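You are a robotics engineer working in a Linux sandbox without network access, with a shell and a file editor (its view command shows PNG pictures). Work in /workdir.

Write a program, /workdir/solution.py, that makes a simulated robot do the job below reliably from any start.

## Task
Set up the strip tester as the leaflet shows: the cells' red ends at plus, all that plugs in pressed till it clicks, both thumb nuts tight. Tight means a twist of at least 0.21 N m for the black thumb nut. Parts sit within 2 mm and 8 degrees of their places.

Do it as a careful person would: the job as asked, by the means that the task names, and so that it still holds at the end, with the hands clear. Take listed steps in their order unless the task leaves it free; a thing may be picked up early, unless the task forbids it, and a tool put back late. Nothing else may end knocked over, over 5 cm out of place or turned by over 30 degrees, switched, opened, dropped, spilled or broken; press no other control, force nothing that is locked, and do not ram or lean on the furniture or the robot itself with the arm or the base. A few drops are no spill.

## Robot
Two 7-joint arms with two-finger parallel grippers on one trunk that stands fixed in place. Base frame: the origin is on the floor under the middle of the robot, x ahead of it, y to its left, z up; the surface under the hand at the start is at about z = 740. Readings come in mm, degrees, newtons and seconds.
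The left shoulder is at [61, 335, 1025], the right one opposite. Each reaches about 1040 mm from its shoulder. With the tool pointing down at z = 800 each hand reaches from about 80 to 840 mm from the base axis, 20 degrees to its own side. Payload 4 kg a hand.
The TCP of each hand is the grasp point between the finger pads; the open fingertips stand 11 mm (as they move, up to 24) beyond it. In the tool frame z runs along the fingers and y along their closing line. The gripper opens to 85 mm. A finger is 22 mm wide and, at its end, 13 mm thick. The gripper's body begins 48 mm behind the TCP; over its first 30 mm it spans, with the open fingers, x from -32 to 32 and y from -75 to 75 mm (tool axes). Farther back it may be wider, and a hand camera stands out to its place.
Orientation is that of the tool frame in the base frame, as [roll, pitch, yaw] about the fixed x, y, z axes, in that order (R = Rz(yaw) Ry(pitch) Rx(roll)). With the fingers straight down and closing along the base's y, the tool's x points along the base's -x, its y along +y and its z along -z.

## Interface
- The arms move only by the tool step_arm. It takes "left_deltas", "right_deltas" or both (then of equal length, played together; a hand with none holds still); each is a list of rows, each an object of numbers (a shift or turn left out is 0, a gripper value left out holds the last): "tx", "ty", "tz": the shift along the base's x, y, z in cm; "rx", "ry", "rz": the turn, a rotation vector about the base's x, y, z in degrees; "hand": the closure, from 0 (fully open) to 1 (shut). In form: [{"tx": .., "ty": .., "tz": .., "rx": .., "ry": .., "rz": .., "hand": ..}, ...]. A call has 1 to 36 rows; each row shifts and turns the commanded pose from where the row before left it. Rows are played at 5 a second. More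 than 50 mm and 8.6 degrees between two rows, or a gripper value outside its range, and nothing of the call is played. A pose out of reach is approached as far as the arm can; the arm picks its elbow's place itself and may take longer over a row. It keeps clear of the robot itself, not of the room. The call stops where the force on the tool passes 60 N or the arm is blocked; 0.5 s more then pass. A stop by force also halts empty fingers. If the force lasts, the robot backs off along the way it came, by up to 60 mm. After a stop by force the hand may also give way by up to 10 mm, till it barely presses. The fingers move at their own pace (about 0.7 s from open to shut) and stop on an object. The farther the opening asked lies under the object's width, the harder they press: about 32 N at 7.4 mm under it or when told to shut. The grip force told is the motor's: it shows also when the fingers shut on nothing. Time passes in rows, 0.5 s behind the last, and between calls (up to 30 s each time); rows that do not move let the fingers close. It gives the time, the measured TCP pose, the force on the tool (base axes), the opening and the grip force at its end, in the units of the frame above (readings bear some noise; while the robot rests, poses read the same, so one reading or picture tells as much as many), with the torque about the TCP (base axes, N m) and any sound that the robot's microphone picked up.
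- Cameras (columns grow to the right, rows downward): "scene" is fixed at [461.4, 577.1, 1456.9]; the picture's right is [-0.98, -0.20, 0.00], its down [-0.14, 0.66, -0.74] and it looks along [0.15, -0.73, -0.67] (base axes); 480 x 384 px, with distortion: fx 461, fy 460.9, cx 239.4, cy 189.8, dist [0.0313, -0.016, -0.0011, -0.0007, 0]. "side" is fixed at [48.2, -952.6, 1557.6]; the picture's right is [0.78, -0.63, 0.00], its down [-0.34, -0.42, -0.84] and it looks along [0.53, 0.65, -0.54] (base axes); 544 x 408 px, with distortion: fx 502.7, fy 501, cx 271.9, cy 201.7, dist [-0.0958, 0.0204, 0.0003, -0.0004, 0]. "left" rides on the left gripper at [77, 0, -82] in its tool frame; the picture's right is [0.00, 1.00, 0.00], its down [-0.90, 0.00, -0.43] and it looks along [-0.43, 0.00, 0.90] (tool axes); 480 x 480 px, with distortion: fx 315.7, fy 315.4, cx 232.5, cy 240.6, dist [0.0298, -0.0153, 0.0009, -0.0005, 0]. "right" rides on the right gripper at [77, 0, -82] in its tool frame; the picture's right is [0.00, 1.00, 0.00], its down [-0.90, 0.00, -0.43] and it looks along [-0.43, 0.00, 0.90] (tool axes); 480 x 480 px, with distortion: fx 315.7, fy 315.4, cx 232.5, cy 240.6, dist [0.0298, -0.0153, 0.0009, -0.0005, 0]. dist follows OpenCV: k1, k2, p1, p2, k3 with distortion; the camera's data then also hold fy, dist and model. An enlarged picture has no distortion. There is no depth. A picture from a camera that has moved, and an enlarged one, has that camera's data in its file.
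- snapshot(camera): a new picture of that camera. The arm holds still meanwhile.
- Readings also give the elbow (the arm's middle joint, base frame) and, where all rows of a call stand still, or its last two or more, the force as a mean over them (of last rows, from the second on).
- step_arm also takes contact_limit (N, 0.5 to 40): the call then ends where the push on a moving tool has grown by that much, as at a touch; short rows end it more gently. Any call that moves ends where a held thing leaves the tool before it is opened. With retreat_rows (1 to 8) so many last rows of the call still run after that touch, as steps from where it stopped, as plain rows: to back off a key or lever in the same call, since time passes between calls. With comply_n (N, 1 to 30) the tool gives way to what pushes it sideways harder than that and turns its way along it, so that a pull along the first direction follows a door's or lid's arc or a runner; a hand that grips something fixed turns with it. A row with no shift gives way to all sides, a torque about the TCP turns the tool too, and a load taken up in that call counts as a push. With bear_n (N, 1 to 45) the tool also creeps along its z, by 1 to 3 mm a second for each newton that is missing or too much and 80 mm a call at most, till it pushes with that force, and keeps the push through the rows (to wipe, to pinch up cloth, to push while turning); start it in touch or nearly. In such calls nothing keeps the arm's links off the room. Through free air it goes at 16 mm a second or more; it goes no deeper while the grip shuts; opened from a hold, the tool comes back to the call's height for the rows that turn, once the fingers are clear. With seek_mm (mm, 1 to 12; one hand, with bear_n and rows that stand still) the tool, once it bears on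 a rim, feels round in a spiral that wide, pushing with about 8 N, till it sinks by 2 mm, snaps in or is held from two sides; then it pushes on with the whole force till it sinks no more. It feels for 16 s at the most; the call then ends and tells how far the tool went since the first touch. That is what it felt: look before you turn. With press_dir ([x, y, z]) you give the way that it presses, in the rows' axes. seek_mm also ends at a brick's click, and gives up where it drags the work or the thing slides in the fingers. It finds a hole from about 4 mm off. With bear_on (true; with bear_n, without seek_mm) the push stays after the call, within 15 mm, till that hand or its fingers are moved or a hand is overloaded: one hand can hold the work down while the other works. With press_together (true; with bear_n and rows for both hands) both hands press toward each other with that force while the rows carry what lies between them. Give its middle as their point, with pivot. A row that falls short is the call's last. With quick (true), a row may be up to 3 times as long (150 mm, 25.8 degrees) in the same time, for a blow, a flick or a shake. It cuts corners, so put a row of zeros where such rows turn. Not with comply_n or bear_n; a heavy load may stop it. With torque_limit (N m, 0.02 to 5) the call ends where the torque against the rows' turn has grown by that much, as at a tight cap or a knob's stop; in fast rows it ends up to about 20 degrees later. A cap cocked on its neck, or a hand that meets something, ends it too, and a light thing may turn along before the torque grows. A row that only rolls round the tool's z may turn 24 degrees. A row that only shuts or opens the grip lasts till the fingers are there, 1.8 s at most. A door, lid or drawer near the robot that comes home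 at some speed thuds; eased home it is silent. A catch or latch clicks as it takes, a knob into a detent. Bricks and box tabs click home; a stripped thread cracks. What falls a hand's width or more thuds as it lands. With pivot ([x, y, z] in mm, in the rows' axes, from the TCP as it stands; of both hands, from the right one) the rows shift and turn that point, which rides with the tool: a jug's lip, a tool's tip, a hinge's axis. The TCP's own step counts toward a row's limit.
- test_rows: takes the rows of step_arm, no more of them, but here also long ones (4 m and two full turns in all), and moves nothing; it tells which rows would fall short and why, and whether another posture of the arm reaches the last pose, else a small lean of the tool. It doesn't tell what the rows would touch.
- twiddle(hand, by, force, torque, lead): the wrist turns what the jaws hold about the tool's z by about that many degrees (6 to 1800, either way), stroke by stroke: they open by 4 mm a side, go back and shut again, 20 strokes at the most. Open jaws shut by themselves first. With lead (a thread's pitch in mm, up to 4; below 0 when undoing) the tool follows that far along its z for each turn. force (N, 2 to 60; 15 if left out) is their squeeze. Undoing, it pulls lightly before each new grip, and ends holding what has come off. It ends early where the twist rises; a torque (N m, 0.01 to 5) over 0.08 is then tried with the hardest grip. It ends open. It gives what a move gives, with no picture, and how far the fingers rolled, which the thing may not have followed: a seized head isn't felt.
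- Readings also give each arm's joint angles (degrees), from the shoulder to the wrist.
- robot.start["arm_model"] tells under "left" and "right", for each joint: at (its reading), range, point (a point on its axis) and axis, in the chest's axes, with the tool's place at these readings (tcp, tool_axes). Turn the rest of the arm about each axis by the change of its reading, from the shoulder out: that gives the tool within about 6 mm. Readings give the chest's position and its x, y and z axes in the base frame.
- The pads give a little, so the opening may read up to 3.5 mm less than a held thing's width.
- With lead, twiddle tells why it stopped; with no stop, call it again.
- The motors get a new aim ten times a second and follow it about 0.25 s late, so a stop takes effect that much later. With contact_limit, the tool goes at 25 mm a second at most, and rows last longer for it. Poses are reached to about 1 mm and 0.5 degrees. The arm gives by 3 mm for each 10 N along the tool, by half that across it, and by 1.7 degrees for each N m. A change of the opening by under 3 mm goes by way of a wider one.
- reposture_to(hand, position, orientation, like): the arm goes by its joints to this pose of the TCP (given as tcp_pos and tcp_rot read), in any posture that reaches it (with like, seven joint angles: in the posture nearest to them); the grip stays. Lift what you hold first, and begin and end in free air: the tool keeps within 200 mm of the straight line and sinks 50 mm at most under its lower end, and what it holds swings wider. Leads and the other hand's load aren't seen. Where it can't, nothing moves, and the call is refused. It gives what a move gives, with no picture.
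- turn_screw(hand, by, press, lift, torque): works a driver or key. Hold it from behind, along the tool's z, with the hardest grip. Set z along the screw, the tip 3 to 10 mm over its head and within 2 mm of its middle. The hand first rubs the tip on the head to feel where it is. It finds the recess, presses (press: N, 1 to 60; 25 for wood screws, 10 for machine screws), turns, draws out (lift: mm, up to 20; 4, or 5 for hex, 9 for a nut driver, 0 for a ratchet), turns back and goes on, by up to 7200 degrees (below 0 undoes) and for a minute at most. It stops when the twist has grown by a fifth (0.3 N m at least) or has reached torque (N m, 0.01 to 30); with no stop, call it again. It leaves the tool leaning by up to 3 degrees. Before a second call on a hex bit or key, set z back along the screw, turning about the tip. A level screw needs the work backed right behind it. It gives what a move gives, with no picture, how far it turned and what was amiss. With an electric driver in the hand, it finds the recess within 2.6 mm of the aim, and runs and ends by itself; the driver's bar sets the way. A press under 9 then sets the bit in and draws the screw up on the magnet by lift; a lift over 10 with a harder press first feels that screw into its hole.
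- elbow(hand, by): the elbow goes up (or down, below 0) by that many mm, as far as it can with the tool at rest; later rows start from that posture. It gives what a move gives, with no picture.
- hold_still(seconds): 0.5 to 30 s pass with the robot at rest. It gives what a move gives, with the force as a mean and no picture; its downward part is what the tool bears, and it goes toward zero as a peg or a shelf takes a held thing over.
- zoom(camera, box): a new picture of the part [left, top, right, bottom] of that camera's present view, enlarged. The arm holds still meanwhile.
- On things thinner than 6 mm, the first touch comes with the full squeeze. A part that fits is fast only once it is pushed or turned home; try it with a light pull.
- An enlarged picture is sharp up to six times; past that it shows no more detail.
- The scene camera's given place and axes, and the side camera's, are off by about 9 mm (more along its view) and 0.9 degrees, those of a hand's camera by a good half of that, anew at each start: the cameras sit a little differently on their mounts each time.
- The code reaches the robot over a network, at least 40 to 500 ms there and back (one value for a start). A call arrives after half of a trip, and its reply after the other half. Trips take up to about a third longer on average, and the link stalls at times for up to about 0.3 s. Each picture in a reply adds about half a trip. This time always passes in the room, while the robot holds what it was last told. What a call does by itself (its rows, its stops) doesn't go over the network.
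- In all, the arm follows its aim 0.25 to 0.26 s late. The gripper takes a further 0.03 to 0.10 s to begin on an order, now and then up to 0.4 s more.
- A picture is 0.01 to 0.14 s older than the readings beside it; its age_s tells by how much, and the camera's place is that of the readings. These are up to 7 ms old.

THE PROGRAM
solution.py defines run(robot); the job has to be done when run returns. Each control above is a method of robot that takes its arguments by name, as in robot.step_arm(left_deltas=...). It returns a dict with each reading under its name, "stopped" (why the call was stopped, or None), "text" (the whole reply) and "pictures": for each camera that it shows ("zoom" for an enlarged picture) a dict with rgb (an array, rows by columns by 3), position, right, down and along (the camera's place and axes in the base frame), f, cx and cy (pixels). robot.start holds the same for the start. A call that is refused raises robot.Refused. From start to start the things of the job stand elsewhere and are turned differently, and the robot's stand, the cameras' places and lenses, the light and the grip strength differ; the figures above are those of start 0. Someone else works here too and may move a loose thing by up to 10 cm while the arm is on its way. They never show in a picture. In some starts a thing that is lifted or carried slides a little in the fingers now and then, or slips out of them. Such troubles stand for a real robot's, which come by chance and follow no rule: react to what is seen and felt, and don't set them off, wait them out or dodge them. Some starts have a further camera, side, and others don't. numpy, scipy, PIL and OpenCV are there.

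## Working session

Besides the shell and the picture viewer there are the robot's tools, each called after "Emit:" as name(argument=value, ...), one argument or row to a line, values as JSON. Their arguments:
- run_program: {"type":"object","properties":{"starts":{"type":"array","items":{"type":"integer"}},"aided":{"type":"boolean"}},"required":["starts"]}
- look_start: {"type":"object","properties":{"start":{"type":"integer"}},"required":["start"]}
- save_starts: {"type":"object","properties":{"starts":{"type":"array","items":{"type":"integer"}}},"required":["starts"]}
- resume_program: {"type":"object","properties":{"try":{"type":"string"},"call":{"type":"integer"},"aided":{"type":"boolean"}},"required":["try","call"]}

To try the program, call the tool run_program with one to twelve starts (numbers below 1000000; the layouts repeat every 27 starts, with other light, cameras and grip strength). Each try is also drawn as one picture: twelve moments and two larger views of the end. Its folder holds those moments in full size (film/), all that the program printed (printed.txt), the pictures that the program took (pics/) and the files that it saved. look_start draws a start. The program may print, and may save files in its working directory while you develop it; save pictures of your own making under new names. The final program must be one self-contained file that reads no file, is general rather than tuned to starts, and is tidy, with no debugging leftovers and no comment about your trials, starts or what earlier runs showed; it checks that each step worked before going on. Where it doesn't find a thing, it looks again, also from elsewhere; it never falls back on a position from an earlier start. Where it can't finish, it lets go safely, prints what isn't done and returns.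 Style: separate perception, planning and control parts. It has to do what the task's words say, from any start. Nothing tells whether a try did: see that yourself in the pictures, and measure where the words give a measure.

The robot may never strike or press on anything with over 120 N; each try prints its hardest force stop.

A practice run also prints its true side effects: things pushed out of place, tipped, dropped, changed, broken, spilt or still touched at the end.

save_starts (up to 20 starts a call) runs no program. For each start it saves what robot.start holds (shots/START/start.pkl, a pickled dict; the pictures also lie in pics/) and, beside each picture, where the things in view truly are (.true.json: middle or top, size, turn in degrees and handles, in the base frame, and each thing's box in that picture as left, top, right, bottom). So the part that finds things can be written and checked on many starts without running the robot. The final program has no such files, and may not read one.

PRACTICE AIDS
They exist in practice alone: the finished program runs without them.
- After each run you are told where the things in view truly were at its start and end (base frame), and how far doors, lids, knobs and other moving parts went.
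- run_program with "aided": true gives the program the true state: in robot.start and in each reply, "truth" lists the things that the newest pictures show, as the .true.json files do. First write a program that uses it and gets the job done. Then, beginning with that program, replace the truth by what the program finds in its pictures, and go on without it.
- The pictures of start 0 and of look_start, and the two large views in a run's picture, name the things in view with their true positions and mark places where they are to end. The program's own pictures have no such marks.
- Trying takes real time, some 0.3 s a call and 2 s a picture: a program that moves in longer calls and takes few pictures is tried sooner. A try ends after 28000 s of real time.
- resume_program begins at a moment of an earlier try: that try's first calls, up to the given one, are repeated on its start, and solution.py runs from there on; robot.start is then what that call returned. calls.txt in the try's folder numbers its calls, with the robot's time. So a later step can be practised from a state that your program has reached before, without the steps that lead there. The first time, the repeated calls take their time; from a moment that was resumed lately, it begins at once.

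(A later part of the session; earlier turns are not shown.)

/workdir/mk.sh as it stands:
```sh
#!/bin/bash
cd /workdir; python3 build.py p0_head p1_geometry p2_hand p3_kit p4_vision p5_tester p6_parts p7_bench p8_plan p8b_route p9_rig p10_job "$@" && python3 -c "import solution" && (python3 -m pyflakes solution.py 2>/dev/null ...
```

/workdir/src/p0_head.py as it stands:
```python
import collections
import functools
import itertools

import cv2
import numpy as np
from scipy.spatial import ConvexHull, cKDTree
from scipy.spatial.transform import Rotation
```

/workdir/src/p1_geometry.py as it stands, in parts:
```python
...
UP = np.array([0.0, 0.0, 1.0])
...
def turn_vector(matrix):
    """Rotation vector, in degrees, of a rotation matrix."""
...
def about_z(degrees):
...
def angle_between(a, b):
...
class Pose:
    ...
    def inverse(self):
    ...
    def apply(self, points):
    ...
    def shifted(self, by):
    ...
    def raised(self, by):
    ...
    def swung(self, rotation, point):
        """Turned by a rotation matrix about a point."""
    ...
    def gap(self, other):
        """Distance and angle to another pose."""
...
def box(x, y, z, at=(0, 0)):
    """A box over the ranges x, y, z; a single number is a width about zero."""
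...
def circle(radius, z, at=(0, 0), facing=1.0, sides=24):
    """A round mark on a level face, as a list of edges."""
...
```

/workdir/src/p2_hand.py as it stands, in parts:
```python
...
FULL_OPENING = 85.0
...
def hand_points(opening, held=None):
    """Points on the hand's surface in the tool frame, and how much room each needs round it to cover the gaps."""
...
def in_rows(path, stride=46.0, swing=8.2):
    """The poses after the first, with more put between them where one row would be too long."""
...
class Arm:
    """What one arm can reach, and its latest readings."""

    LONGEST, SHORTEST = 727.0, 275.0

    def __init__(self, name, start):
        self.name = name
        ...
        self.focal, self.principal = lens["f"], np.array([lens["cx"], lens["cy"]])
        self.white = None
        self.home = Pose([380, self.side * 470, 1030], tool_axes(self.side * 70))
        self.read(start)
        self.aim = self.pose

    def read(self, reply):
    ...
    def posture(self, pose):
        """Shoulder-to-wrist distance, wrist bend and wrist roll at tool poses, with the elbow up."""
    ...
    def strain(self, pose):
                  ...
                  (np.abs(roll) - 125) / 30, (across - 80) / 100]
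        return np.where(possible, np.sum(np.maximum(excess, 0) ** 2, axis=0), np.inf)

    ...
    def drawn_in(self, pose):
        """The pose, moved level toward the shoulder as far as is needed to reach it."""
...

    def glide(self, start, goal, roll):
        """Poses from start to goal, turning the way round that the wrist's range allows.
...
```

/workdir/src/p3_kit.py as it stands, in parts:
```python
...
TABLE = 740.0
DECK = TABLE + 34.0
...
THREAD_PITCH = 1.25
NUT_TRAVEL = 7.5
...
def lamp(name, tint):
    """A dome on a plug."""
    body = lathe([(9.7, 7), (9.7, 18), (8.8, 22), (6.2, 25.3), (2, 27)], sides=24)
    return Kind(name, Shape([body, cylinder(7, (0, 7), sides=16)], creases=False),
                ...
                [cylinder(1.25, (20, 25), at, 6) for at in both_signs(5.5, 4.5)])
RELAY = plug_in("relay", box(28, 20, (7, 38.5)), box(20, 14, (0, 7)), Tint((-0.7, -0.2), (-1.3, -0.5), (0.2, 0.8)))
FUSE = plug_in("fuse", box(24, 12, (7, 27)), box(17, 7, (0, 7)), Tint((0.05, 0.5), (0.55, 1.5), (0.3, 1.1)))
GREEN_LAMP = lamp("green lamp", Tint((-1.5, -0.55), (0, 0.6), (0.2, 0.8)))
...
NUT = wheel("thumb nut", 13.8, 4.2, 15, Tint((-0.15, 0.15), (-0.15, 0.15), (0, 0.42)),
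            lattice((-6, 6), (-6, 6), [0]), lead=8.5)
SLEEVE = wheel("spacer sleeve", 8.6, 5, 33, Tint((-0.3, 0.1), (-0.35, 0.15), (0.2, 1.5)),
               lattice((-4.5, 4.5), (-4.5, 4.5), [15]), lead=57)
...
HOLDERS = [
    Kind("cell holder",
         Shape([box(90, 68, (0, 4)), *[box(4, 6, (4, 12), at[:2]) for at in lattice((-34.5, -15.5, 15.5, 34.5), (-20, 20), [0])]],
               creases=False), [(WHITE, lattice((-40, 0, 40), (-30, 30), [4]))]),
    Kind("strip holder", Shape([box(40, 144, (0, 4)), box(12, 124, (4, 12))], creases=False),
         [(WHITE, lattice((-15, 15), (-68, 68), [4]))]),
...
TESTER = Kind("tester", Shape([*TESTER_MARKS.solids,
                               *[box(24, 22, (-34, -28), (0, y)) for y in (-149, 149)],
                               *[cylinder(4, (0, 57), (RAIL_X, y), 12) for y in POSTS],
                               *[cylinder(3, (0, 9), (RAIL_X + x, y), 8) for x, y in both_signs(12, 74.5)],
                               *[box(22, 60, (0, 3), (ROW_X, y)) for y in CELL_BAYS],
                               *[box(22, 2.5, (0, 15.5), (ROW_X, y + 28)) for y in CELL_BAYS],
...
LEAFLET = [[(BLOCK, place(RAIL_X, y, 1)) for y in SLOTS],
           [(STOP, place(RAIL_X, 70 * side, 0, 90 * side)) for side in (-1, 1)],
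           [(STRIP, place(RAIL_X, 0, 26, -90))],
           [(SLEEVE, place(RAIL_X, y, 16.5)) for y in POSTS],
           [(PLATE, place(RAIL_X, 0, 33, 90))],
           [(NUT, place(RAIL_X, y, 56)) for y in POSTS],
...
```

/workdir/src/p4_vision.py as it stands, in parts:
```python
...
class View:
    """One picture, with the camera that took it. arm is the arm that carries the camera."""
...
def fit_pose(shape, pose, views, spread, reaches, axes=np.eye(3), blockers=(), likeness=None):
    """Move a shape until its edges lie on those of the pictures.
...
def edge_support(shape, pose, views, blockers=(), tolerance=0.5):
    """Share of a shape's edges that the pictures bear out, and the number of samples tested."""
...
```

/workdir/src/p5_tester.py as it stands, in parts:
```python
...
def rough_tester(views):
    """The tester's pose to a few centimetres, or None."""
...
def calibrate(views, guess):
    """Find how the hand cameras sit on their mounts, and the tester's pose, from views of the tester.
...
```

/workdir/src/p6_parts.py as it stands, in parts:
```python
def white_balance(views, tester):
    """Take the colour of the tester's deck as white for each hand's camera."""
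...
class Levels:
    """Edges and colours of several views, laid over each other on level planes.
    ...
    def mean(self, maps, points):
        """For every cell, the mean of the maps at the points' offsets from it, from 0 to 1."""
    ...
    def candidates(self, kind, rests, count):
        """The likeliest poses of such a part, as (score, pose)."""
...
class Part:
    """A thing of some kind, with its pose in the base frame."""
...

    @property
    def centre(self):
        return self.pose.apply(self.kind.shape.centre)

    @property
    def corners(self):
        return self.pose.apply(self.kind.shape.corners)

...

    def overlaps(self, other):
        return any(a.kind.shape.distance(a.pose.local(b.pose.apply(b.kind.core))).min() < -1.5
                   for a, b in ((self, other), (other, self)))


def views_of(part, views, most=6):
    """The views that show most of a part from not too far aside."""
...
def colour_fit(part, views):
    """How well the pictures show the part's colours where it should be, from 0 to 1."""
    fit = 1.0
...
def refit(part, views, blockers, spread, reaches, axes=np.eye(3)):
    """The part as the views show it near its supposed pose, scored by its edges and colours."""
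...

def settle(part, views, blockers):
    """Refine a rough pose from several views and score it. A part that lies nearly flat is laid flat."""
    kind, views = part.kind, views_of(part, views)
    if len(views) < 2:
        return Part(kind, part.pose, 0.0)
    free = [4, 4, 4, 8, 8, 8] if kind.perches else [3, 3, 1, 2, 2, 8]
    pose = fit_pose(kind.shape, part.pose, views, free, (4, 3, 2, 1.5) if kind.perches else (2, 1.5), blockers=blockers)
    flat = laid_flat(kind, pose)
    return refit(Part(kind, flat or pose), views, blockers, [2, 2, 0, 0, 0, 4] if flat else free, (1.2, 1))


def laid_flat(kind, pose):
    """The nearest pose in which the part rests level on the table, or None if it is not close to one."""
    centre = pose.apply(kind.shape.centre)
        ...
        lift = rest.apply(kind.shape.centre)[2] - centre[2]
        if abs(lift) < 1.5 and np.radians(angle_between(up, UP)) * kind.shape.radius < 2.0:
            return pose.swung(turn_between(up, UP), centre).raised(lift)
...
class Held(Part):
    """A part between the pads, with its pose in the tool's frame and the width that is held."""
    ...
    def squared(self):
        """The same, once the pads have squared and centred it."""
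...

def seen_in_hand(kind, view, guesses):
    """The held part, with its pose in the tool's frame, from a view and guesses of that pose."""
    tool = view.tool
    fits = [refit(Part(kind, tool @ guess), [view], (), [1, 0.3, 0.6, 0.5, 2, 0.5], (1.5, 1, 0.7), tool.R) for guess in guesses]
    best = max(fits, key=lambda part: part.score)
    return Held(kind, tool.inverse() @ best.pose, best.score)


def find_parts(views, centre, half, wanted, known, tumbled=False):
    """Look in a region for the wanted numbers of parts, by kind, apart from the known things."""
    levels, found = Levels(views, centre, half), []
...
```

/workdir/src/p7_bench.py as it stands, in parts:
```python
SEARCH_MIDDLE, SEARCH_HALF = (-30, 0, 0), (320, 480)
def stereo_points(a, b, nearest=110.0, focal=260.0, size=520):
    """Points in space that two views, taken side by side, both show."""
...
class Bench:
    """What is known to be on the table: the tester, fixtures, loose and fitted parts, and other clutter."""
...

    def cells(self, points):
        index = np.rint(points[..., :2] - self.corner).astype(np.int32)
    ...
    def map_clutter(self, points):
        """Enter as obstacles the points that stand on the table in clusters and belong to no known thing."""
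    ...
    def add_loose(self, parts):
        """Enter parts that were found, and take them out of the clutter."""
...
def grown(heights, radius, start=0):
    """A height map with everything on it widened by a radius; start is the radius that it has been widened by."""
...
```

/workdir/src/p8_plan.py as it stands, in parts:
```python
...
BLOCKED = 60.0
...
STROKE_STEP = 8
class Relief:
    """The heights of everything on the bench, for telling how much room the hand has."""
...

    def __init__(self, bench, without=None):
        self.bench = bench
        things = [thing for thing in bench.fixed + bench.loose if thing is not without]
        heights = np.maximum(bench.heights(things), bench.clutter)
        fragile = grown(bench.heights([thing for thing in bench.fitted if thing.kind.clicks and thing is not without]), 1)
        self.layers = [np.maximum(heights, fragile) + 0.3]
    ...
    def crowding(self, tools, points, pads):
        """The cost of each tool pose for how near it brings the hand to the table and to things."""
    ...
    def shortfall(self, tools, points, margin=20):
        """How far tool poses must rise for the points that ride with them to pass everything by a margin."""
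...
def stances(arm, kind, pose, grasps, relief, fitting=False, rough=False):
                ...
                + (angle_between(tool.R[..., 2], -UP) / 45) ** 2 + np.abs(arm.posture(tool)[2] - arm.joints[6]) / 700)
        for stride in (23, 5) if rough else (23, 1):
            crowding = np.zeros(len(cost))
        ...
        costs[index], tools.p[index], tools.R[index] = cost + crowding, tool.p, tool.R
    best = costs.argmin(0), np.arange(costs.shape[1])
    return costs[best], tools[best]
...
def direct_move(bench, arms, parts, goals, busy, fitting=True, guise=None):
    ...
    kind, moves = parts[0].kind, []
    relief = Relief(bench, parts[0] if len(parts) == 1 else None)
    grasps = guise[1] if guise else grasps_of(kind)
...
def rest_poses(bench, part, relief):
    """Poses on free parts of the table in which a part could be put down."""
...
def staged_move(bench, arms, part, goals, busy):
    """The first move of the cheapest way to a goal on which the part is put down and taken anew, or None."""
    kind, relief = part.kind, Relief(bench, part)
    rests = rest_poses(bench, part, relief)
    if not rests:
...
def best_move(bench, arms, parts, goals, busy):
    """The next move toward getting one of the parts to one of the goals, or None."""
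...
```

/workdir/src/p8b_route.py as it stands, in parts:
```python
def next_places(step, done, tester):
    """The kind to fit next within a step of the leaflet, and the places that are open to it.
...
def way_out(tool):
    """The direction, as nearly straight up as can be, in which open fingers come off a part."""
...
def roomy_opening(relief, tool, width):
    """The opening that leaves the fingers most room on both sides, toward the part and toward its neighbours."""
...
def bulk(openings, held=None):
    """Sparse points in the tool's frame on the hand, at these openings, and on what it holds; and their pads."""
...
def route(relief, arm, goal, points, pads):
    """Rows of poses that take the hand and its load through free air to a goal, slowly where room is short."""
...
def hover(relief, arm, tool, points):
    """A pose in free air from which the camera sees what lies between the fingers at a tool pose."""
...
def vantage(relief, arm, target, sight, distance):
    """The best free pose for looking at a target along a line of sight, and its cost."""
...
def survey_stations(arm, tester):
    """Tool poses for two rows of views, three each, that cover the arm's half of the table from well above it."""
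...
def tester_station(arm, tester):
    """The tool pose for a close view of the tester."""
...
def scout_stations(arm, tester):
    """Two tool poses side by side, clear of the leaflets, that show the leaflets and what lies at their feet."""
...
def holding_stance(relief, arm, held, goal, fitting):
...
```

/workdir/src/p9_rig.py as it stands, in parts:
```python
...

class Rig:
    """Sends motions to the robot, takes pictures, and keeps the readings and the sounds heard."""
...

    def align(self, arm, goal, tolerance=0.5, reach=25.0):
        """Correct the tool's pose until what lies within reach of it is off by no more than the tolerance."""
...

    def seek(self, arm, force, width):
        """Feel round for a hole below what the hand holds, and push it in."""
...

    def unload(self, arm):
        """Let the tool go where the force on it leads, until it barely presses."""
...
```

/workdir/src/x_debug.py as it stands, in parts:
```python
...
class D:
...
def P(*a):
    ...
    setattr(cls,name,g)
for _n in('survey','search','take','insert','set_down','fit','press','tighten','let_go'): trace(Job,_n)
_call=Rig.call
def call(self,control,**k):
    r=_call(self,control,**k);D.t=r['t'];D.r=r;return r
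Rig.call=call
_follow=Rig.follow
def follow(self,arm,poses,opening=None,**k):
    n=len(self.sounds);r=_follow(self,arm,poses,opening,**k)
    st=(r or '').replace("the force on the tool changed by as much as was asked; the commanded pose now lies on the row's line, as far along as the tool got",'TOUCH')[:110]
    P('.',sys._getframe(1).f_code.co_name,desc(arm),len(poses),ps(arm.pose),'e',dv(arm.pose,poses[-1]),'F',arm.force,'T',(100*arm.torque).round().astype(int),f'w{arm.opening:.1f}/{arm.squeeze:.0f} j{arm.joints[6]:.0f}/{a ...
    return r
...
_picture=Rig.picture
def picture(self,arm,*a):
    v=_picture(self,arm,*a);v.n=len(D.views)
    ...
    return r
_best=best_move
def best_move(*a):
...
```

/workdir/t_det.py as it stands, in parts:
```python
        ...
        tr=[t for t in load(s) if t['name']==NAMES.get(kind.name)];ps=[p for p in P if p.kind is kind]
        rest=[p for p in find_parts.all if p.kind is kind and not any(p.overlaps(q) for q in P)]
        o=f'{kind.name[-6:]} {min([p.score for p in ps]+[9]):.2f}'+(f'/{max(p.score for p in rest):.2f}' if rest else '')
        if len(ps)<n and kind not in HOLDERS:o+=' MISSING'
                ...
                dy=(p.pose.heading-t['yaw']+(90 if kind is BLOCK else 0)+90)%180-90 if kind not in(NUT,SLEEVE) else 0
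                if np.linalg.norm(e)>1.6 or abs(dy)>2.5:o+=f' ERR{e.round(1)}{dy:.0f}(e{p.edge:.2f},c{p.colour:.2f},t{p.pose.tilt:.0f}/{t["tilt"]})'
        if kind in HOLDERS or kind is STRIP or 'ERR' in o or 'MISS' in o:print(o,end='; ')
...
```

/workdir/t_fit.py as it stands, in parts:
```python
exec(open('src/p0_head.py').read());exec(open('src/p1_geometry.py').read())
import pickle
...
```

```bash
cd /workdir; python3 - <<'EOF'
def sub(f,a,b):
    s=open(f).read();assert s.count(a)==1,(f,a);open(f,'w').write(s.replace(a,b))
def between(f,a,b,new):
    s=open(f).read();i=s.index(a);j=s.index(b,i) if b else len(s);open(f,'w').write(s[:i]+new+s[j:])
f='src/p3_kit.py'
sub(f,'box(28, 20, (7, 38.5))','box(27.6, 19.8, (7.5, 36.8))')
sub(f,'box(20, 14, (0, 7))','box(20, 14, (0, 7.5))')
sub(f,'box(24, 12, (7, 27)), box(17, 7, (0, 7))','box(23.6, 11.8, (7.5, 24.5)), box(17, 7, (0, 7.5))')
sub(f,'[(9.7, 7), (9.7, 18), (8.8, 22), (6.2, 25.3), (2, 27)]','[(9.8, 7), (9.7, 17), (8.9, 20.6), (6.8, 23.5), (3.7, 25.4), (1, 26)]')
f='src/p2_hand.py'
sub(f,'''        self.white = None
''','''        self.white = None
        self.shunned = []
''')
sub(f,'''        return np.where(possible, np.sum(np.maximum(excess, 0) ** 2, axis=0), np.inf)''','''        dislike = sum(np.clip(9 - np.linalg.norm(pose.p - other.p, axis=-1) / 20
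                              - 12 * np.linalg.norm(pose.R - other.R, axis=(-2, -1)), 0, 6) for other in self.shunned)
        return np.where(possible, np.sum(np.maximum(excess, 0) ** 2, axis=0) + dislike, np.inf)''')
sub(f,'''    LONGEST, SHORTEST = 727.0, 275.0
''','''    LONGEST, SHORTEST = 727.0, 275.0
    HOME_JOINTS = [-23, 14, 0, 100, 0, 70, 133]
''')
sub(f,'''    """What one arm can reach, and its latest readings."""''','''    """What one arm can reach, and its latest readings. shunned lists tool poses at which it has failed."""''')
f='src/p6_parts.py'
sub(f,'if abs(lift) < 1.5 and','if abs(lift) < 2.0 and')
between(f,'def seen_in_hand(','def find_parts(','''def seen_in_hand(kind, view, guesses):
    """The held part, with its pose in the tool's frame, from a view and guesses of that pose."""
    tool, fits = view.tool, []
    for guess in guesses:
        pose = fit_pose(kind.shape, tool @ guess, [view], [1, 0.3, 0.6, 0.5, 2, 0.5], (1.5, 1, 0.7), tool.R)
        fits.append(Held(kind, tool.inverse() @ pose, edge_support(kind.shape, pose, [view], (), 0.7)[0]))
    return max(fits, key=lambda held: held.score)


''')
between(f,'def settle(','def laid_flat(','''def settle(part, views, blockers):
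    """Refine a rough pose from several views and score it. A part that lies nearly flat is laid flat."""
    kind, views = part.kind, views_of(part, views)
    if len(views) < 2:
        return Part(kind, part.pose, 0.0)
    propped = kind.perches or part.corners[:, 2].min() > TABLE + 2
    free = [4, 4, 4, 8, 8, 8] if propped else [3, 3, 1, 2, 2, 8]
    pose = fit_pose(kind.shape, part.pose, views, free, (4, 3, 2, 1.5) if propped else (2, 1.5), blockers=blockers)
    flat = laid_flat(kind, pose)
    return refit(Part(kind, flat or pose), views, blockers, [2, 2, 0, 0, 0, 4] if flat else free, (1.2, 1))


''')
between(f,'def find_parts(',None,'''def find_parts(views, centre, half, wanted, known, rests=lambda kind: [kind.upright] + kind.perches):
    """Look in a region for the wanted numbers of parts, by kind, apart from the known things.

    rests gives for a kind the poses, but for place and heading, in which to look for it.
    """
    levels, found = Levels(views, centre, half), []
    blockers = [thing.placed for thing in known if thing.kind is TESTER]
    for kind, count in wanted.items():
        rough = levels.candidates(kind, rests(kind), 40)
        rough = [(score, pose) for score, pose in rough if not any(map(Part(kind, pose).overlaps, known))][:count + 3]
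        found += [settle(Part(kind, pose), views, blockers) for score, pose in rough
                  if score > 0.55 * rough[min(count, len(rough)) - 1][0]]
    parts = []
    for part in sorted(found, key=lambda p: -p.score):
        room = sum(p.kind is part.kind for p in parts) < wanted[part.kind]
        if room and part.score > FOUND and not any(part.overlaps(other) for other in parts + known):
            parts.append(part)
    return parts


def fallen(kind):
    """The poses in which a part may lie on the table after a fall."""
    return [kind.upright, *kind.tumbles, *kind.perches]


def stranded(kind):
    """The poses in which a part may lie on a holder or on the tester after a fall."""
    return [rest.raised(lift) for lift in (5, 12, 35, 42, 49, 57, 66, 75) for rest in fallen(kind)]
''')
sub(f,'''    def overlaps(self, other):
        return any(''','''    def overlaps(self, other):
        if np.linalg.norm(self.centre - other.centre) > self.kind.shape.radius + other.kind.shape.radius:
            return False
        return any(''')
sub(f,'def white_balance(','FOUND = 0.3\n\n\ndef white_balance(')
f='src/p8_plan.py'
sub(f,'''    def __init__(self, bench, without=None):
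        self.bench = bench
''','''    def __init__(self, bench, without=None, sleeved=()):
        """without is a thing to leave out; so are the posts inside the sleeved poses."""
        self.bench = bench
''')
sub(f,'''        fragile = grown(''','''        for pose in sleeved:
            cv2.circle(heights, tuple(map(int, bench.cells(pose.p)[::-1])), 7, DECK, -1)
        fragile = grown(''')
sub(f,'''    relief = Relief(bench, parts[0] if len(parts) == 1 else None)''','''    relief = Relief(bench, parts[0] if len(parts) == 1 else None, goals * (fitting and kind is SLEEVE))''')
sub(f,'''    kind, relief = part.kind, Relief(bench, part)
    rests''','''    kind, relief = part.kind, Relief(bench, part, goals * (part.kind is SLEEVE))
    rests''')
between(f,'        for stride in (23, 5) if rough','    best = costs.argmin(0)','''        tools.p[index], tools.R[index], costs[index] = tool.p, tool.R, cost
        base = costs.copy()
        for stride, kept in ((23, 8), (5, 2)) if rough else ((23, 12), (5, 3), (1, 1)):
            for width in np.unique(grasps.widths):
                chosen = np.isfinite(costs) & (grasps.widths == width)
                points, pads = hand_points(round(width + 6), round(width))
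                costs[chosen] = base[chosen] + relief.crowding(tools[chosen], points[::stride], pads[::stride])
            costs[(costs > base + 2 * BLOCKED) | (costs.argsort(0).argsort(0) >= kept)] = np.inf
''')
f='src/p9_rig.py'
between(f,'    def follow(','    def glide(','''    def follow(self, arm, steps, opening=None, **options):
        """Play one row for each step: a pose to go to, or an opening to wait for. Gives why it was stopped, or None.

        opening is one that the fingers take on the way.
        """
        rows, aim = [], arm.aim
        for step in steps:
            if isinstance(step, Pose):
                change = [*(step.p - aim.p) / 10, *turn_vector(step.R @ aim.R.T)]
                rows.append(dict(zip(("tx", "ty", "tz", "rx", "ry", "rz"), map(float, change))))
                aim = step
            else:
                rows.append({"hand": closure(step)})
        if opening is not None:
            rows[0]["hand"] = closure(opening)
        for first in range(0, len(rows), 36):
            stopped = self.call("step_arm", **{f"{arm.name}_deltas": rows[first:first + 36]}, **options)["stopped"]
            if stopped:
                break
        arm.settle(None if stopped or "bear_n" in options else aim)
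        return stopped

''')
between(f,'    def align(','    def seek(','')
between(f,'    def unload(','    def picture(','''    def release(self, arm, opening, way):
        """Ease off, open the fingers, and shift the tool by way."""
        eased = arm.aim.shifted(arm.give * (np.linalg.norm(arm.force) > 3))
        self.follow(arm, [eased, opening, *map(arm.drawn_in, in_rows([eased, eased.shifted(way)], 10))])

    def untangle(self, arm, always=False):
        """At home, bring the arm back to its usual posture if it has drifted from that."""
        if arm.pose.gap(arm.home)[0] < 100 and (always or arm.swivel > 28 or arm.joints[1] < 5):
            angles = Rotation.from_matrix(arm.home.R).as_euler("xyz", degrees=True)
            with contextlib.suppress(self.robot.Refused):
                self.call("reposture_to", hand=arm.name, position=arm.home.p.tolist(), orientation=angles.tolist(),
                          like=arm.HOME_JOINTS)
            arm.settle(None)

''')
sub(f,'class Rig:','''def closure(opening):
    return float(np.clip(1 - opening / FULL_OPENING, 0, 1))


class Rig:''')
sub('src/p0_head.py','import functools','import contextlib\nimport functools')
EOF
cat > src/p10_job.py <<'EOF'
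# ======================================================================================
# Control: the job
# ======================================================================================

TIGHT = 0.31


class Job:
    """Surveys the bench and fits the parts in the leaflet's order, checking each."""

    def __init__(self, robot):
        self.rig = Rig(robot)
        self.arms = self.rig.arms
        self.bench = None
        self.busy = None
        self.done = [set() for _ in LEAFLET]

    # ---- Getting about

    def employ(self, arm):
        """Have only this arm out over the bench."""
        if self.busy not in (None, arm):
            self.travel(self.busy, self.busy.home)
            self.rig.untangle(self.busy)
        self.busy = arm

    def travel(self, arm, goal, opening=None, held=None, relief=None):
        """Move through free air to a goal, if need be by way of a fresh posture. Gives whether the hand got there."""
        relief = relief or Relief(self.bench)
        points, pads = bulk([arm.opening, opening or arm.opening], held)
        for target in (goal, arm.home, goal):
            if self.rig.follow(arm, route(relief, arm, target, points, pads), opening):
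                return False
            distance, angle = arm.pose.gap(arm.drawn_in(goal))
            if distance < 5 and angle < 3:
                return True
            if target is arm.home:
                self.rig.untangle(arm, True)
        arm.shunned.append(goal)
        return False

    # ---- Looking

    def survey(self):
        """Find the tester, calibrate the hand cameras on it, and map the parts and the clutter."""
        guess = rough_tester([View(picture) for picture in self.rig.robot.start["pictures"].values()])
        for attempt in range(3):
            if attempt or guess is None:
                for arm in self.arms:
                    self.rig.glide(arm, arm.home.shifted([-60 * attempt, 0, 0]))
                guess = rough_tester(self.rig.room_views())
            if guess is None:
                continue
            rows, closeups, scouts = self.sweep(guess)
            views = [view for row in rows for view in row]
            tester = calibrate(views + closeups, guess)
            if tester:
                break
        else:
            raise Trouble("the tester was not found")
        white_balance(views, tester)
        self.bench = bench = Bench(tester)
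        bench.add_loose(find_parts(views, tester.apply(SEARCH_MIDDLE), SEARCH_HALF, bench.missing, bench.fixed))
        bench.fixtures = find_parts(views, tester.apply([-170, 0, 0]), (110, 290), dict.fromkeys(HOLDERS, 1),
                                    bench.fixed + bench.loose)
        bench.map_clutter(np.vstack([stereo_points(a, b) for row in rows + scouts for a, b in zip(row, row[1:])]))

    def sweep(self, tester):
        """Take the survey's pictures: rows of views of the table, close views of the tester, and pairs of the leaflets."""
        def look(arm, station, *zoom):
            self.rig.glide(arm, station)
            return self.rig.picture(arm, *zoom)

        rows, closeups, scouts = [], [], []
        self.rig.glide(self.arms[1], self.arms[1].home)
        for arm in self.arms:
            near, far = survey_stations(arm, tester)
            rows.append([look(arm, station) for station in near])
            closeups.append(look(arm, tester_station(arm, tester), tester.apply([0, -20, 0]), 130))
            rows.append([look(arm, station) for station in far])
            scouts.append([look(arm, station) for station in scout_stations(arm, tester)])
            self.rig.glide(arm, arm.home)
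            self.rig.untangle(arm)
        return rows, closeups, scouts

    def look_round(self, place):
        """Pictures of a place from several sides."""
        relief, views, target = Relief(self.bench), [], np.r_[place[:2], TABLE + 15]
        arm = min(self.arms, key=lambda arm: vantage(relief, arm, target, -UP, 300)[1] + (arm is not self.busy))
        self.employ(arm)
        for sight in [(0.1, 0.3, -1), (0.4, 0, -1), (0.1, -0.3, -1), (-0.2, 0, -1)]:
            pose, cost = vantage(relief, arm, target, sight, 300)
            if np.isfinite(cost):
                self.travel(arm, pose, FULL_OPENING, relief=relief)
                views.append(self.rig.picture(arm))
        return views

    def rescan(self, place, views=None):
        """Look round a place: check the loose parts there, and find those that are missing."""
        bench, views = self.bench, views or self.look_round(place)
        for part in list(bench.loose):
            if np.linalg.norm((part.centre - place)[:2]) < 110 and len(views_of(part, views)) > 2:
                if settle(part, views, self.blockers(part)).score < 0.7 * FOUND:
                    bench.loose.remove(part)
        for rests in (fallen, stranded):
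            if bench.missing and len(views) > 1:
                found = find_parts(views, place, (170, 170), bench.missing, [bench.tester, *bench.fitted, *bench.loose], rests)
                for part in found:
                    part.certain = True
                bench.add_loose(found)

    def search(self, kind, near):
        """Look for the missing parts of a kind: near a point first, then all over the table."""
        places = [self.bench.tester.pose.apply([x, y, 0]) for x in (-160, 60) for y in (-300, -100, 100, 300)]
        for place in [near] + sorted(places, key=lambda place: np.linalg.norm(place - near)):
            if not self.bench.missing[kind]:
                break
            self.rescan(place)

    def blockers(self, part):
        """The things that may hide a part."""
        return [thing.placed for thing in [self.bench.tester, *self.bench.fitted, *self.bench.loose] if thing is not part]

    def sight(self, arm, part, spread, reaches):
        """A part as a close picture from where the hand is shows it."""
        view = self.rig.picture(arm, part.centre, max(part.kind.shape.radius + 20, 40))
        return refit(part, [view], self.blockers(part), spread, reaches)

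    # ---- Handling

    def take(self, move):
        """Pick up a part. Gives it with its pose in the tool's frame, or None."""
        arm, part, bench, rig = move.arm, move.part, self.bench, self.rig
        self.employ(arm)
        relief = Relief(bench)
        opening = roomy_opening(Relief(bench, part), move.pick, move.width)
        points, pads = bulk([opening])
        if not self.travel(arm, hover(relief, arm, move.pick, points), opening, relief=relief):
            return None
        seen = self.sight(arm, part, [3, 3, 0, 0, 0, 6], (3, 2, 1.2, 0.8))
        bench.loose.remove(part)
        if seen.score < FOUND:
            if not part.certain:
                self.search(part.kind, part.centre)
                return None
            seen = part
        distance, angle = seen.pose.gap(part.pose)
        pick = seen.pose @ part.pose.inverse() @ move.pick
        way = np.clip(relief.shortfall(pick, points, 7) + 8, 25, 70) * way_out(pick)
        if distance > 3 or angle > 4 or not self.travel(arm, pick.shifted(way), relief=relief):
            bench.loose.append(seen)
            return None
        rig.slide(arm, pick, 5, contact_limit=5)
        if arm.pose.gap(pick)[0] < 3:
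            rig.follow(arm, [0])
        held = Held(seen.kind, arm.pose.inverse() @ seen.pose)
        if abs(arm.opening - held.width) > 3:
            rig.release(arm, opening, way)
            arm.shunned.append(pick)
            self.search(part.kind, part.centre)
            return None
        rig.slide(arm, arm.aim.raised(28), 9)
        return held

    def bring(self, arm, held, goal, fitting):
        """Carry a part to just over a goal and see how it sits in the fingers.

        Gives the part as held and the tool pose that puts it at the goal; that is None if it can't be done.
        """
        kind, relief = held.kind, Relief(self.bench)
        snug = Relief(self.bench, sleeved=[goal]) if fitting and kind is SLEEVE else relief
        guesses = [held.squared().pose] + [held.pose] * int(held.pose.gap(held.squared().pose)[1] > 2.5)
        held = held.squared()
        for _ in range(2):
            cost, tool = holding_stance(snug, arm, held, goal, fitting)
            if cost > 2 * BLOCKED or arm.opening < held.width - 4:
                return held, None
            cargo = held.pose.apply(kind.shape.points)
            above = tool.raised(max(kind.lead * fitting + 8, relief.shortfall(tool, cargo, 5) + 4))
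            if not self.travel(arm, above, held=held, relief=relief) or arm.opening < held.width - 4:
                return held, None
            view = self.rig.picture(arm, arm.pose.apply(held.centre), max(kind.shape.radius + 12, 30))
            seen = seen_in_hand(kind, view, guesses)
            if seen.score < FOUND:
                break
            distance, angle = seen.pose.gap(held.pose)
            tool, held, guesses = tool @ held.pose @ seen.pose.inverse(), seen, [seen.pose]
            if distance < 3 and angle < 4:
                break
        return held, tool

    def insert(self, arm, kind, tool):
        """Lower the held part into its place. Gives whether it went home."""
        rig = self.rig

        def short():
            return arm.pose.p[2] - tool.p[2]

        def home():
            return short() < 2.5 and (not kind.clicks or "snap" in rig.sounds)

        rig.heard("snap")
        entry = tool.raised(kind.lead + 4)
        rig.follow(arm, [*map(arm.drawn_in, in_rows([arm.aim, entry], 5, 2) + in_rows([entry, tool.raised(-3)], 2.5))], contact_limit=4)
        if short() > max(kind.lead - 3, 2.5):
            rig.seek(arm, 10, 4)
        if not home():
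            rig.slide(arm, arm.aim.raised(-max(short(), 0) - 6), 1.5, contact_limit=13 if kind.clicks else 7)
        return home()

    def let_go(self, arm, held):
        """Open the fingers and draw them off the part. Gives the part where it was left."""
        part, tool = Part(held.kind, arm.pose @ held.pose), arm.pose
        opening = roomy_opening(Relief(self.bench, sleeved=[part.pose] * (held.kind is SLEEVE)), tool, held.width)
        self.bench.loose.append(part)
        height = np.clip(Relief(self.bench).shortfall(tool, bulk([opening])[0], 7) + 5, 15, 60)
        self.rig.release(arm, opening, height * way_out(tool))
        self.bench.loose.remove(part)
        return part

    def set_down(self, arm, held, rest=None):
        """Put the held part on the table: in a given pose if that can be done, else wherever is best."""
        for _ in range(3):
            if arm.opening < held.width - 4:
                return self.search(held.kind, arm.pose.p)
            if rest is None:
                relief = Relief(self.bench)
                rests = rest_poses(self.bench, Part(held.kind, arm.pose @ held.pose), relief)
                rest = min(rests, key=lambda pose: holding_stance(relief, arm, held, pose, False)[0])
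            held, tool = self.bring(arm, held, rest, False)
            if tool:
                self.rig.slide(arm, tool.raised(-8), 2.5, contact_limit=3)
                part = self.let_go(arm, held)
                return self.bench.add_loose([Part(part.kind, laid_flat(part.kind, part.pose) or rest)])
            rest = None
        raise Trouble(f"the {held.kind.name} could not be put down")

    def fit(self, arm, held, goal):
        """Fit the held part to its place and check it. Gives whether it sits there."""
        for _ in range(2):
            held, tool = self.bring(arm, held, goal, True)
            if tool is None:
                break
            if self.insert(arm, held.kind, tool):
                self.let_go(arm, held)
                return self.inspect(arm, Part(held.kind, goal), tool)
            self.rig.slide(arm, tool.raised(held.kind.lead + 10), 5)
        self.set_down(arm, held)
        return False

    def inspect(self, arm, part, tool):
        """See whether a part that was let go at a tool pose sits in its place, and enter it as fitted or loose."""
        bench, views = self.bench, None
        bench.fitted.append(part)
        self.travel(arm, hover(Relief(bench), arm, tool, bulk([arm.opening])[0]))
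        seen = self.sight(arm, part, [1.5, 1.5, 0, 0, 0, 2], (2, 1.2, 0.8))
        if seen.score < 1.3 * FOUND:
            views = self.look_round(part.centre)
            seen = refit(part, views, self.blockers(part), [1.5, 1.5, 0, 0, 0, 2], (2, 1.2))
        if seen.score > FOUND and (part.kind.clicks or seen.pose.gap(part.pose)[0] < 1.7):
            return True
        bench.fitted.remove(part)
        if seen.score > FOUND:
            bench.loose.append(seen)
        else:
            self.rescan(part.centre, views)
        return False

    def press(self, part):
        """Press a fitted part home with the shut fingertips."""
        arm, tool = pressing_stance(Relief(self.bench, part), self.arms, part)
        if arm:
            self.employ(arm)
            if self.travel(arm, tool.raised(15), 0.1):
                self.rig.slide(arm, tool.raised(-6), 2, contact_limit=11)
                self.rig.slide(arm, tool.raised(20), 10)

    def tighten(self, nut):
        """Run a thumb nut down its post stroke by stroke, and turn it tight."""
        rig, bench = self.rig, self.bench
        down = nut.pose.raised(-NUT_TRAVEL)
        arm, stroke = nut_stroke(Relief(bench, nut), self.arms, down, self.busy)
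        if arm:
            self.employ(arm)
        if not (arm and self.travel(arm, stroke[0].raised(30), 38)):
            raise Trouble("a thumb nut is out of reach")
        rig.slide(arm, stroke[0].raised(1), 5, contact_limit=5)
        arc, stride = STROKE_STEP * (len(stroke) - 1), 24 if angle_between(stroke[0].R[:, 2], -UP) < 5 else 16

        def at(angle):
            return stroke[0].swung(about_z(-angle), down.p)

        def swing(first, last):
            return [at(angle) for angle in np.linspace(first, last, int(abs(last - first) / stride) + 2)[1:]]

        def reached():
            return (stroke[0].heading - arm.pose.heading + 20) % 360 - 20

        def comes_tight():
            rig.follow(arm, [0])
            twists = [0.0]
            for angle in np.arange(reached(), arc, 3)[1:16]:
                rig.follow(arm, [at(angle)])
                twists.append((arm.torque + np.cross(arm.pose.p - down.p, arm.force) / 1000)[2])
                if twists[-1] > TIGHT + 0.07 or np.mean(twists[-2:]) > TIGHT:
                    return True
            return False

        for _ in range(int(1.6 * 360 * NUT_TRAVEL / THREAD_PITCH / arc) + 3):
            if rig.follow(arm, [24, *swing(0, arc)], quick=True, torque_limit=0.13) and comes_tight():
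                rig.release(arm, 38, 30 * UP)
                bench.fitted[bench.fitted.index(nut)] = Part(NUT, down)
                return
            rig.follow(arm, [38, *[pose.raised(1) for pose in swing(reached(), 0)]], quick=True)
        raise Trouble("a thumb nut did not come tight")

    # ---- The whole

    def do_step(self, step, done):
        """Fit all the parts of one step of the leaflet; done collects the places that are filled."""
        bench, tries = self.bench, 0
        while len(done) < len(step):
            kind, places = next_places(step, done, bench.tester.pose)
            tries += 1
            if tries > 10:
                raise Trouble(f"a {kind.name} could not be fitted")
            if not any(part.kind is kind for part in bench.loose):
                self.search(kind, bench.tester.centre)
            parts = [part for part in bench.loose if part.kind is kind]
            if not parts:
                raise Trouble(f"a {kind.name} was not found")
            move = best_move(bench, self.arms, parts, list(places.values()), self.busy)
            if move is None:
                raise Trouble(f"no way to fit a {kind.name} was found")
            held = self.take(move)
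            if held and not move.fitting:
                self.set_down(move.arm, held, move.goal)
            elif held and self.fit(move.arm, held, move.goal):
                done.update(k for k, place in places.items() if place is move.goal)
                tries = 0
                if kind is NUT:
                    self.tighten(bench.fitted[-1])
            if self.rig.heard("pop"):
                for part in bench.fitted:
                    if part.kind.clicks and np.linalg.norm(part.centre - move.goal.p) < 60:
                        self.press(part)

    def do(self):
        self.survey()
        for step, done in zip(LEAFLET, self.done):
            self.do_step(step, done)

    def finish(self):
        if self.bench and self.busy:
            self.travel(self.busy, self.busy.home)


def run(robot):
    job = Job(robot)
    try:
        job.do()
    except (Trouble, robot.Refused) as trouble:
        print(f"Stopped: {trouble}.")
    job.finish()
EOF
python3 - <<'EOF'
def sub(f,a,b):
    s=open(f).read();assert s.count(a)==1,(f,a);open(f,'w').write(s.replace(a,b))
sub('/workdir/src/p7_bench.py','''    def cells(self, points):''','''    @property
    def missing(self):
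        """How many parts of each kind are neither fitted nor known to lie about."""
        wanted = collections.Counter(kind for step in LEAFLET for kind, _ in step)
        return wanted - collections.Counter(part.kind for part in self.fitted + self.loose)

    def cells(self, points):''')
f='/workdir/src/x_debug.py'
sub(f,"'tighten','let_go')","'tighten','rescan')")
sub(f,"    n=len(self.sounds);r=_follow(self,arm,poses,opening,**k)\n","    n=len(self.sounds);last=([arm.aim]+[p for p in poses if isinstance(p,Pose)])[-1];r=_follow(self,arm,poses,opening,**k)\n")
sub(f,"dv(arm.pose,poses[-1])","arm.pose.p-last.p,f'{arm.pose.gap(last)[1]:.1f}'")
sub(f,"j{arm.joints[6]:.0f}/{arm.posture(arm.pose)[2]:.0f} sw{arm.swivel:.0f}'","sw{arm.swivel:.0f}',*[','.join(f'{j:.0f}' for j in arm.joints)]*(sys._getframe(1).f_code.co_name in('travel','glide'))")
sub(f,"    r=_call(self,control,**k);D.t=r['t'];D.r=r;return r","    r=_call(self,control,**k);D.t=r['t'];D.r=r\n    if control!='step_arm':P(control.upper(),[a.joints for a in self.arms if a.name==k.get('hand')],r['stopped'])\n    return r")
sub(f,"_best=best_move","""_sih=seen_in_hand
def seen_in_hand(kind,view,guesses):
    r=_sih(kind,view,guesses);a,b=view.tool@guesses[0],view.tool@r.pose
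    P('~ inhand',kind.name,f'v{view.n} s{r.score:.2f} n{len(guesses)}',f'{r.centre-guesses[0].apply(kind.shape.centre)}{turn_vector(r.pose.R@guesses[0].R.T)}')
    D.fits.append(dict(v=[view.n],kind=kind.name,a=(a.p,a.R),b=(b.p,b.R),s=r.score,by='inhand',step='bring'));return r
_best=best_move""")
sub('/workdir/t_det.py',"""        rest=[p for p in find_parts.all if p.kind is kind and not any(p.overlaps(q) for q in P)]
""","        rest=[]\n")
sub('/workdir/t_det.py',"e{p.edge:.2f},c{p.colour:.2f},","s{p.score:.2f},")
EOF
./mk.sh x_debug; export OMP_NUM_THREADS=1 OPENBLAS_NUM_THREADS=1; (python3 t_det.py 0 2 4 6 8 10 12 > v/d1.txt 2>&1 &  python3 t_det.py 1 3 5 7 9 11 > v/d2.txt 2>&1; wait); cat v/d1.txt v/d2.txt | cut -c1-250;  (python3 t_plan.py 0 4 > v/d1.txt 2>&1 &  python3 t_plan.py 6 11 > v/d2.txt 2>&1; wait); cat v/d1.txt v/d2.txt
```

```text
layout 0 23 33:  strip 0.76 h-176/-176.0; cell 0.57 ERR[-0.5  0.9 -2. ]-1(s0.59,t15/13); holder 0.66[[-150, -215]]; holder 0.58[[-140, -75]]; holder 0.56[[-140, 139]]; 
layout 2 23 32:  strip 0.76 h88/88.0; holder 0.66[[-150, -215]]; holder 0.63[[-140, -75]]; holder 0.59[[-140, 139]]; 
layout 4 23 33:  strip 0.79 h-90/-90.0; holder 0.70[[-151, -215]]; holder 0.67[[-140, -75]]; holder 0.54[[-140, 139]]; 
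layout 6 23 34:  strip 0.77 h-90/-90.0; holder 0.57[[-150, -215]]; holder 0.65[[-140, -75]]; holder 0.53[[-140, 139]]; 
layout 8 23 34:  strip 0.77 h-92/-92.0; holder 0.65[[-150, -215]]; holder 0.53[[-140, -75]]; holder 0.51[[-141, 139]]; 
layout 10 23 32:  strip 0.76 h-90/-90.0; cell 0.74 ERR[0.3 2.  0.9]-0(s0.76,t2/3) ERR[-0.6  2.   0.3]0(s0.74,t1/3); holder 0.61[[-150, -215]]; holder 0.62[[-140, -75]]; holder 0.61[[-141, 139]]; 
layout 12 22 30:  strip 0.81 h-89/-89.0; holder 0.64[[-150, -215]]; holder 9.00[]; holder 0.57[[-141, 139]]; 
layout 1 23 33:  strip 0.72 h-90/-90.0; holder 0.54[[-150, -215]]; holder 0.55[[-140, -75]]; holder 0.69[[-139, 140]]; 
layout 3 23 33:  strip 0.69 h-89/-89.0; holder 0.68[[-150, -215]]; holder 0.53[[-140, -75]]; holder 0.64[[-139, 140]]; 
layout 5 23 32:  strip 0.80 h-90/-90.0; holder 0.63[[-150, -215]]; holder 0.64[[-140, -75]]; holder 0.50[[-141, 139]]; 
layout 7 23 33:  strip 0.76 h-90/-90.0; holder 0.71[[-150, -215]]; holder 0.60[[-140, -75]]; holder 0.70[[-139, 139]]; 
layout 9 23 30:  strip 0.77 h30/30.0; holder 0.64[[-150, -215]]; holder 0.53[[-140, -75]]; holder 0.70[[-139, 140]]; 
layout 11 22 31:  strip 0.75 h-5/-5.0; cell 0.60 ERR[1.6 1.8 1.3]-1(s0.60,t10/128); holder 0.64[[-150, -215]]; holder 0.64[[-140, -75]]; holder 9.00[]; 
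layout 0 [775. -90.]: Traceback (most recent call last):
  File "/workdir/t_plan.py", line 14, in <module>
    m=best_move(b,arms,[p for p in b.loose if p.kind is kind],goals,busy)
  File "src/p8_plan.py", line 247, in best_move
    move = direct_move(bench, arms, parts, goals, busy)
  File "src/p8_plan.py", line 151, in direct_move
    puts = {arm: np.array([stances(arm, kind, goal, grasps, relief, fitting)[0] for goal in goals]) + grasps.costs
                           ~~~~~~~^^^^^^^^^^^^^^^^^^^^^^^^^^^^^^^^^^^^^^^^^^
  File "src/p8_plan.py", line 117, in stances
    cost = (arm.strain(raised) + np.where(tipped < (9 if fitting else 12), (tipped / (2 if fitting else 3)) ** 2, np.inf)
            ~~~~~~~~~~^^^^^^^^
  File "src/p2_hand.py", line 151, in strain
    - 12 * np.linalg.norm(pose.R - other.R, axis=(-2, -1)), 0, 6) for other in self.shunned)
                                                                               ^^^^^^^^^^^^
AttributeError: 'Arm' object has no attribute 'shunned'
layout 6 [ 475. -140.]: Traceback (most recent call last):
  File "/workdir/t_plan.py", line 14, in <module>
    m=best_move(b,arms,[p for p in b.loose if p.kind is kind],goals,busy)
  File "src/p8_plan.py", line 247, in best_move
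    move = direct_move(bench, arms, parts, goals, busy)
  File "src/p8_plan.py", line 151, in direct_move
    puts = {arm: np.array([stances(arm, kind, goal, grasps, relief, fitting)[0] for goal in goals]) + grasps.costs
                           ~~~~~~~^^^^^^^^^^^^^^^^^^^^^^^^^^^^^^^^^^^^^^^^^^
  File "src/p8_plan.py", line 117, in stances
    cost = (arm.strain(raised) + np.where(tipped < (9 if fitting else 12), (tipped / (2 if fitting else 3)) ** 2, np.inf)
            ~~~~~~~~~~^^^^^^^^
  File "src/p2_hand.py", line 151, in strain
    - 12 * np.linalg.norm(pose.R - other.R, axis=(-2, -1)), 0, 6) for other in self.shunned)
                                                                               ^^^^^^^^^^^^
AttributeError: 'Arm' object has no attribute 'shunned'
```

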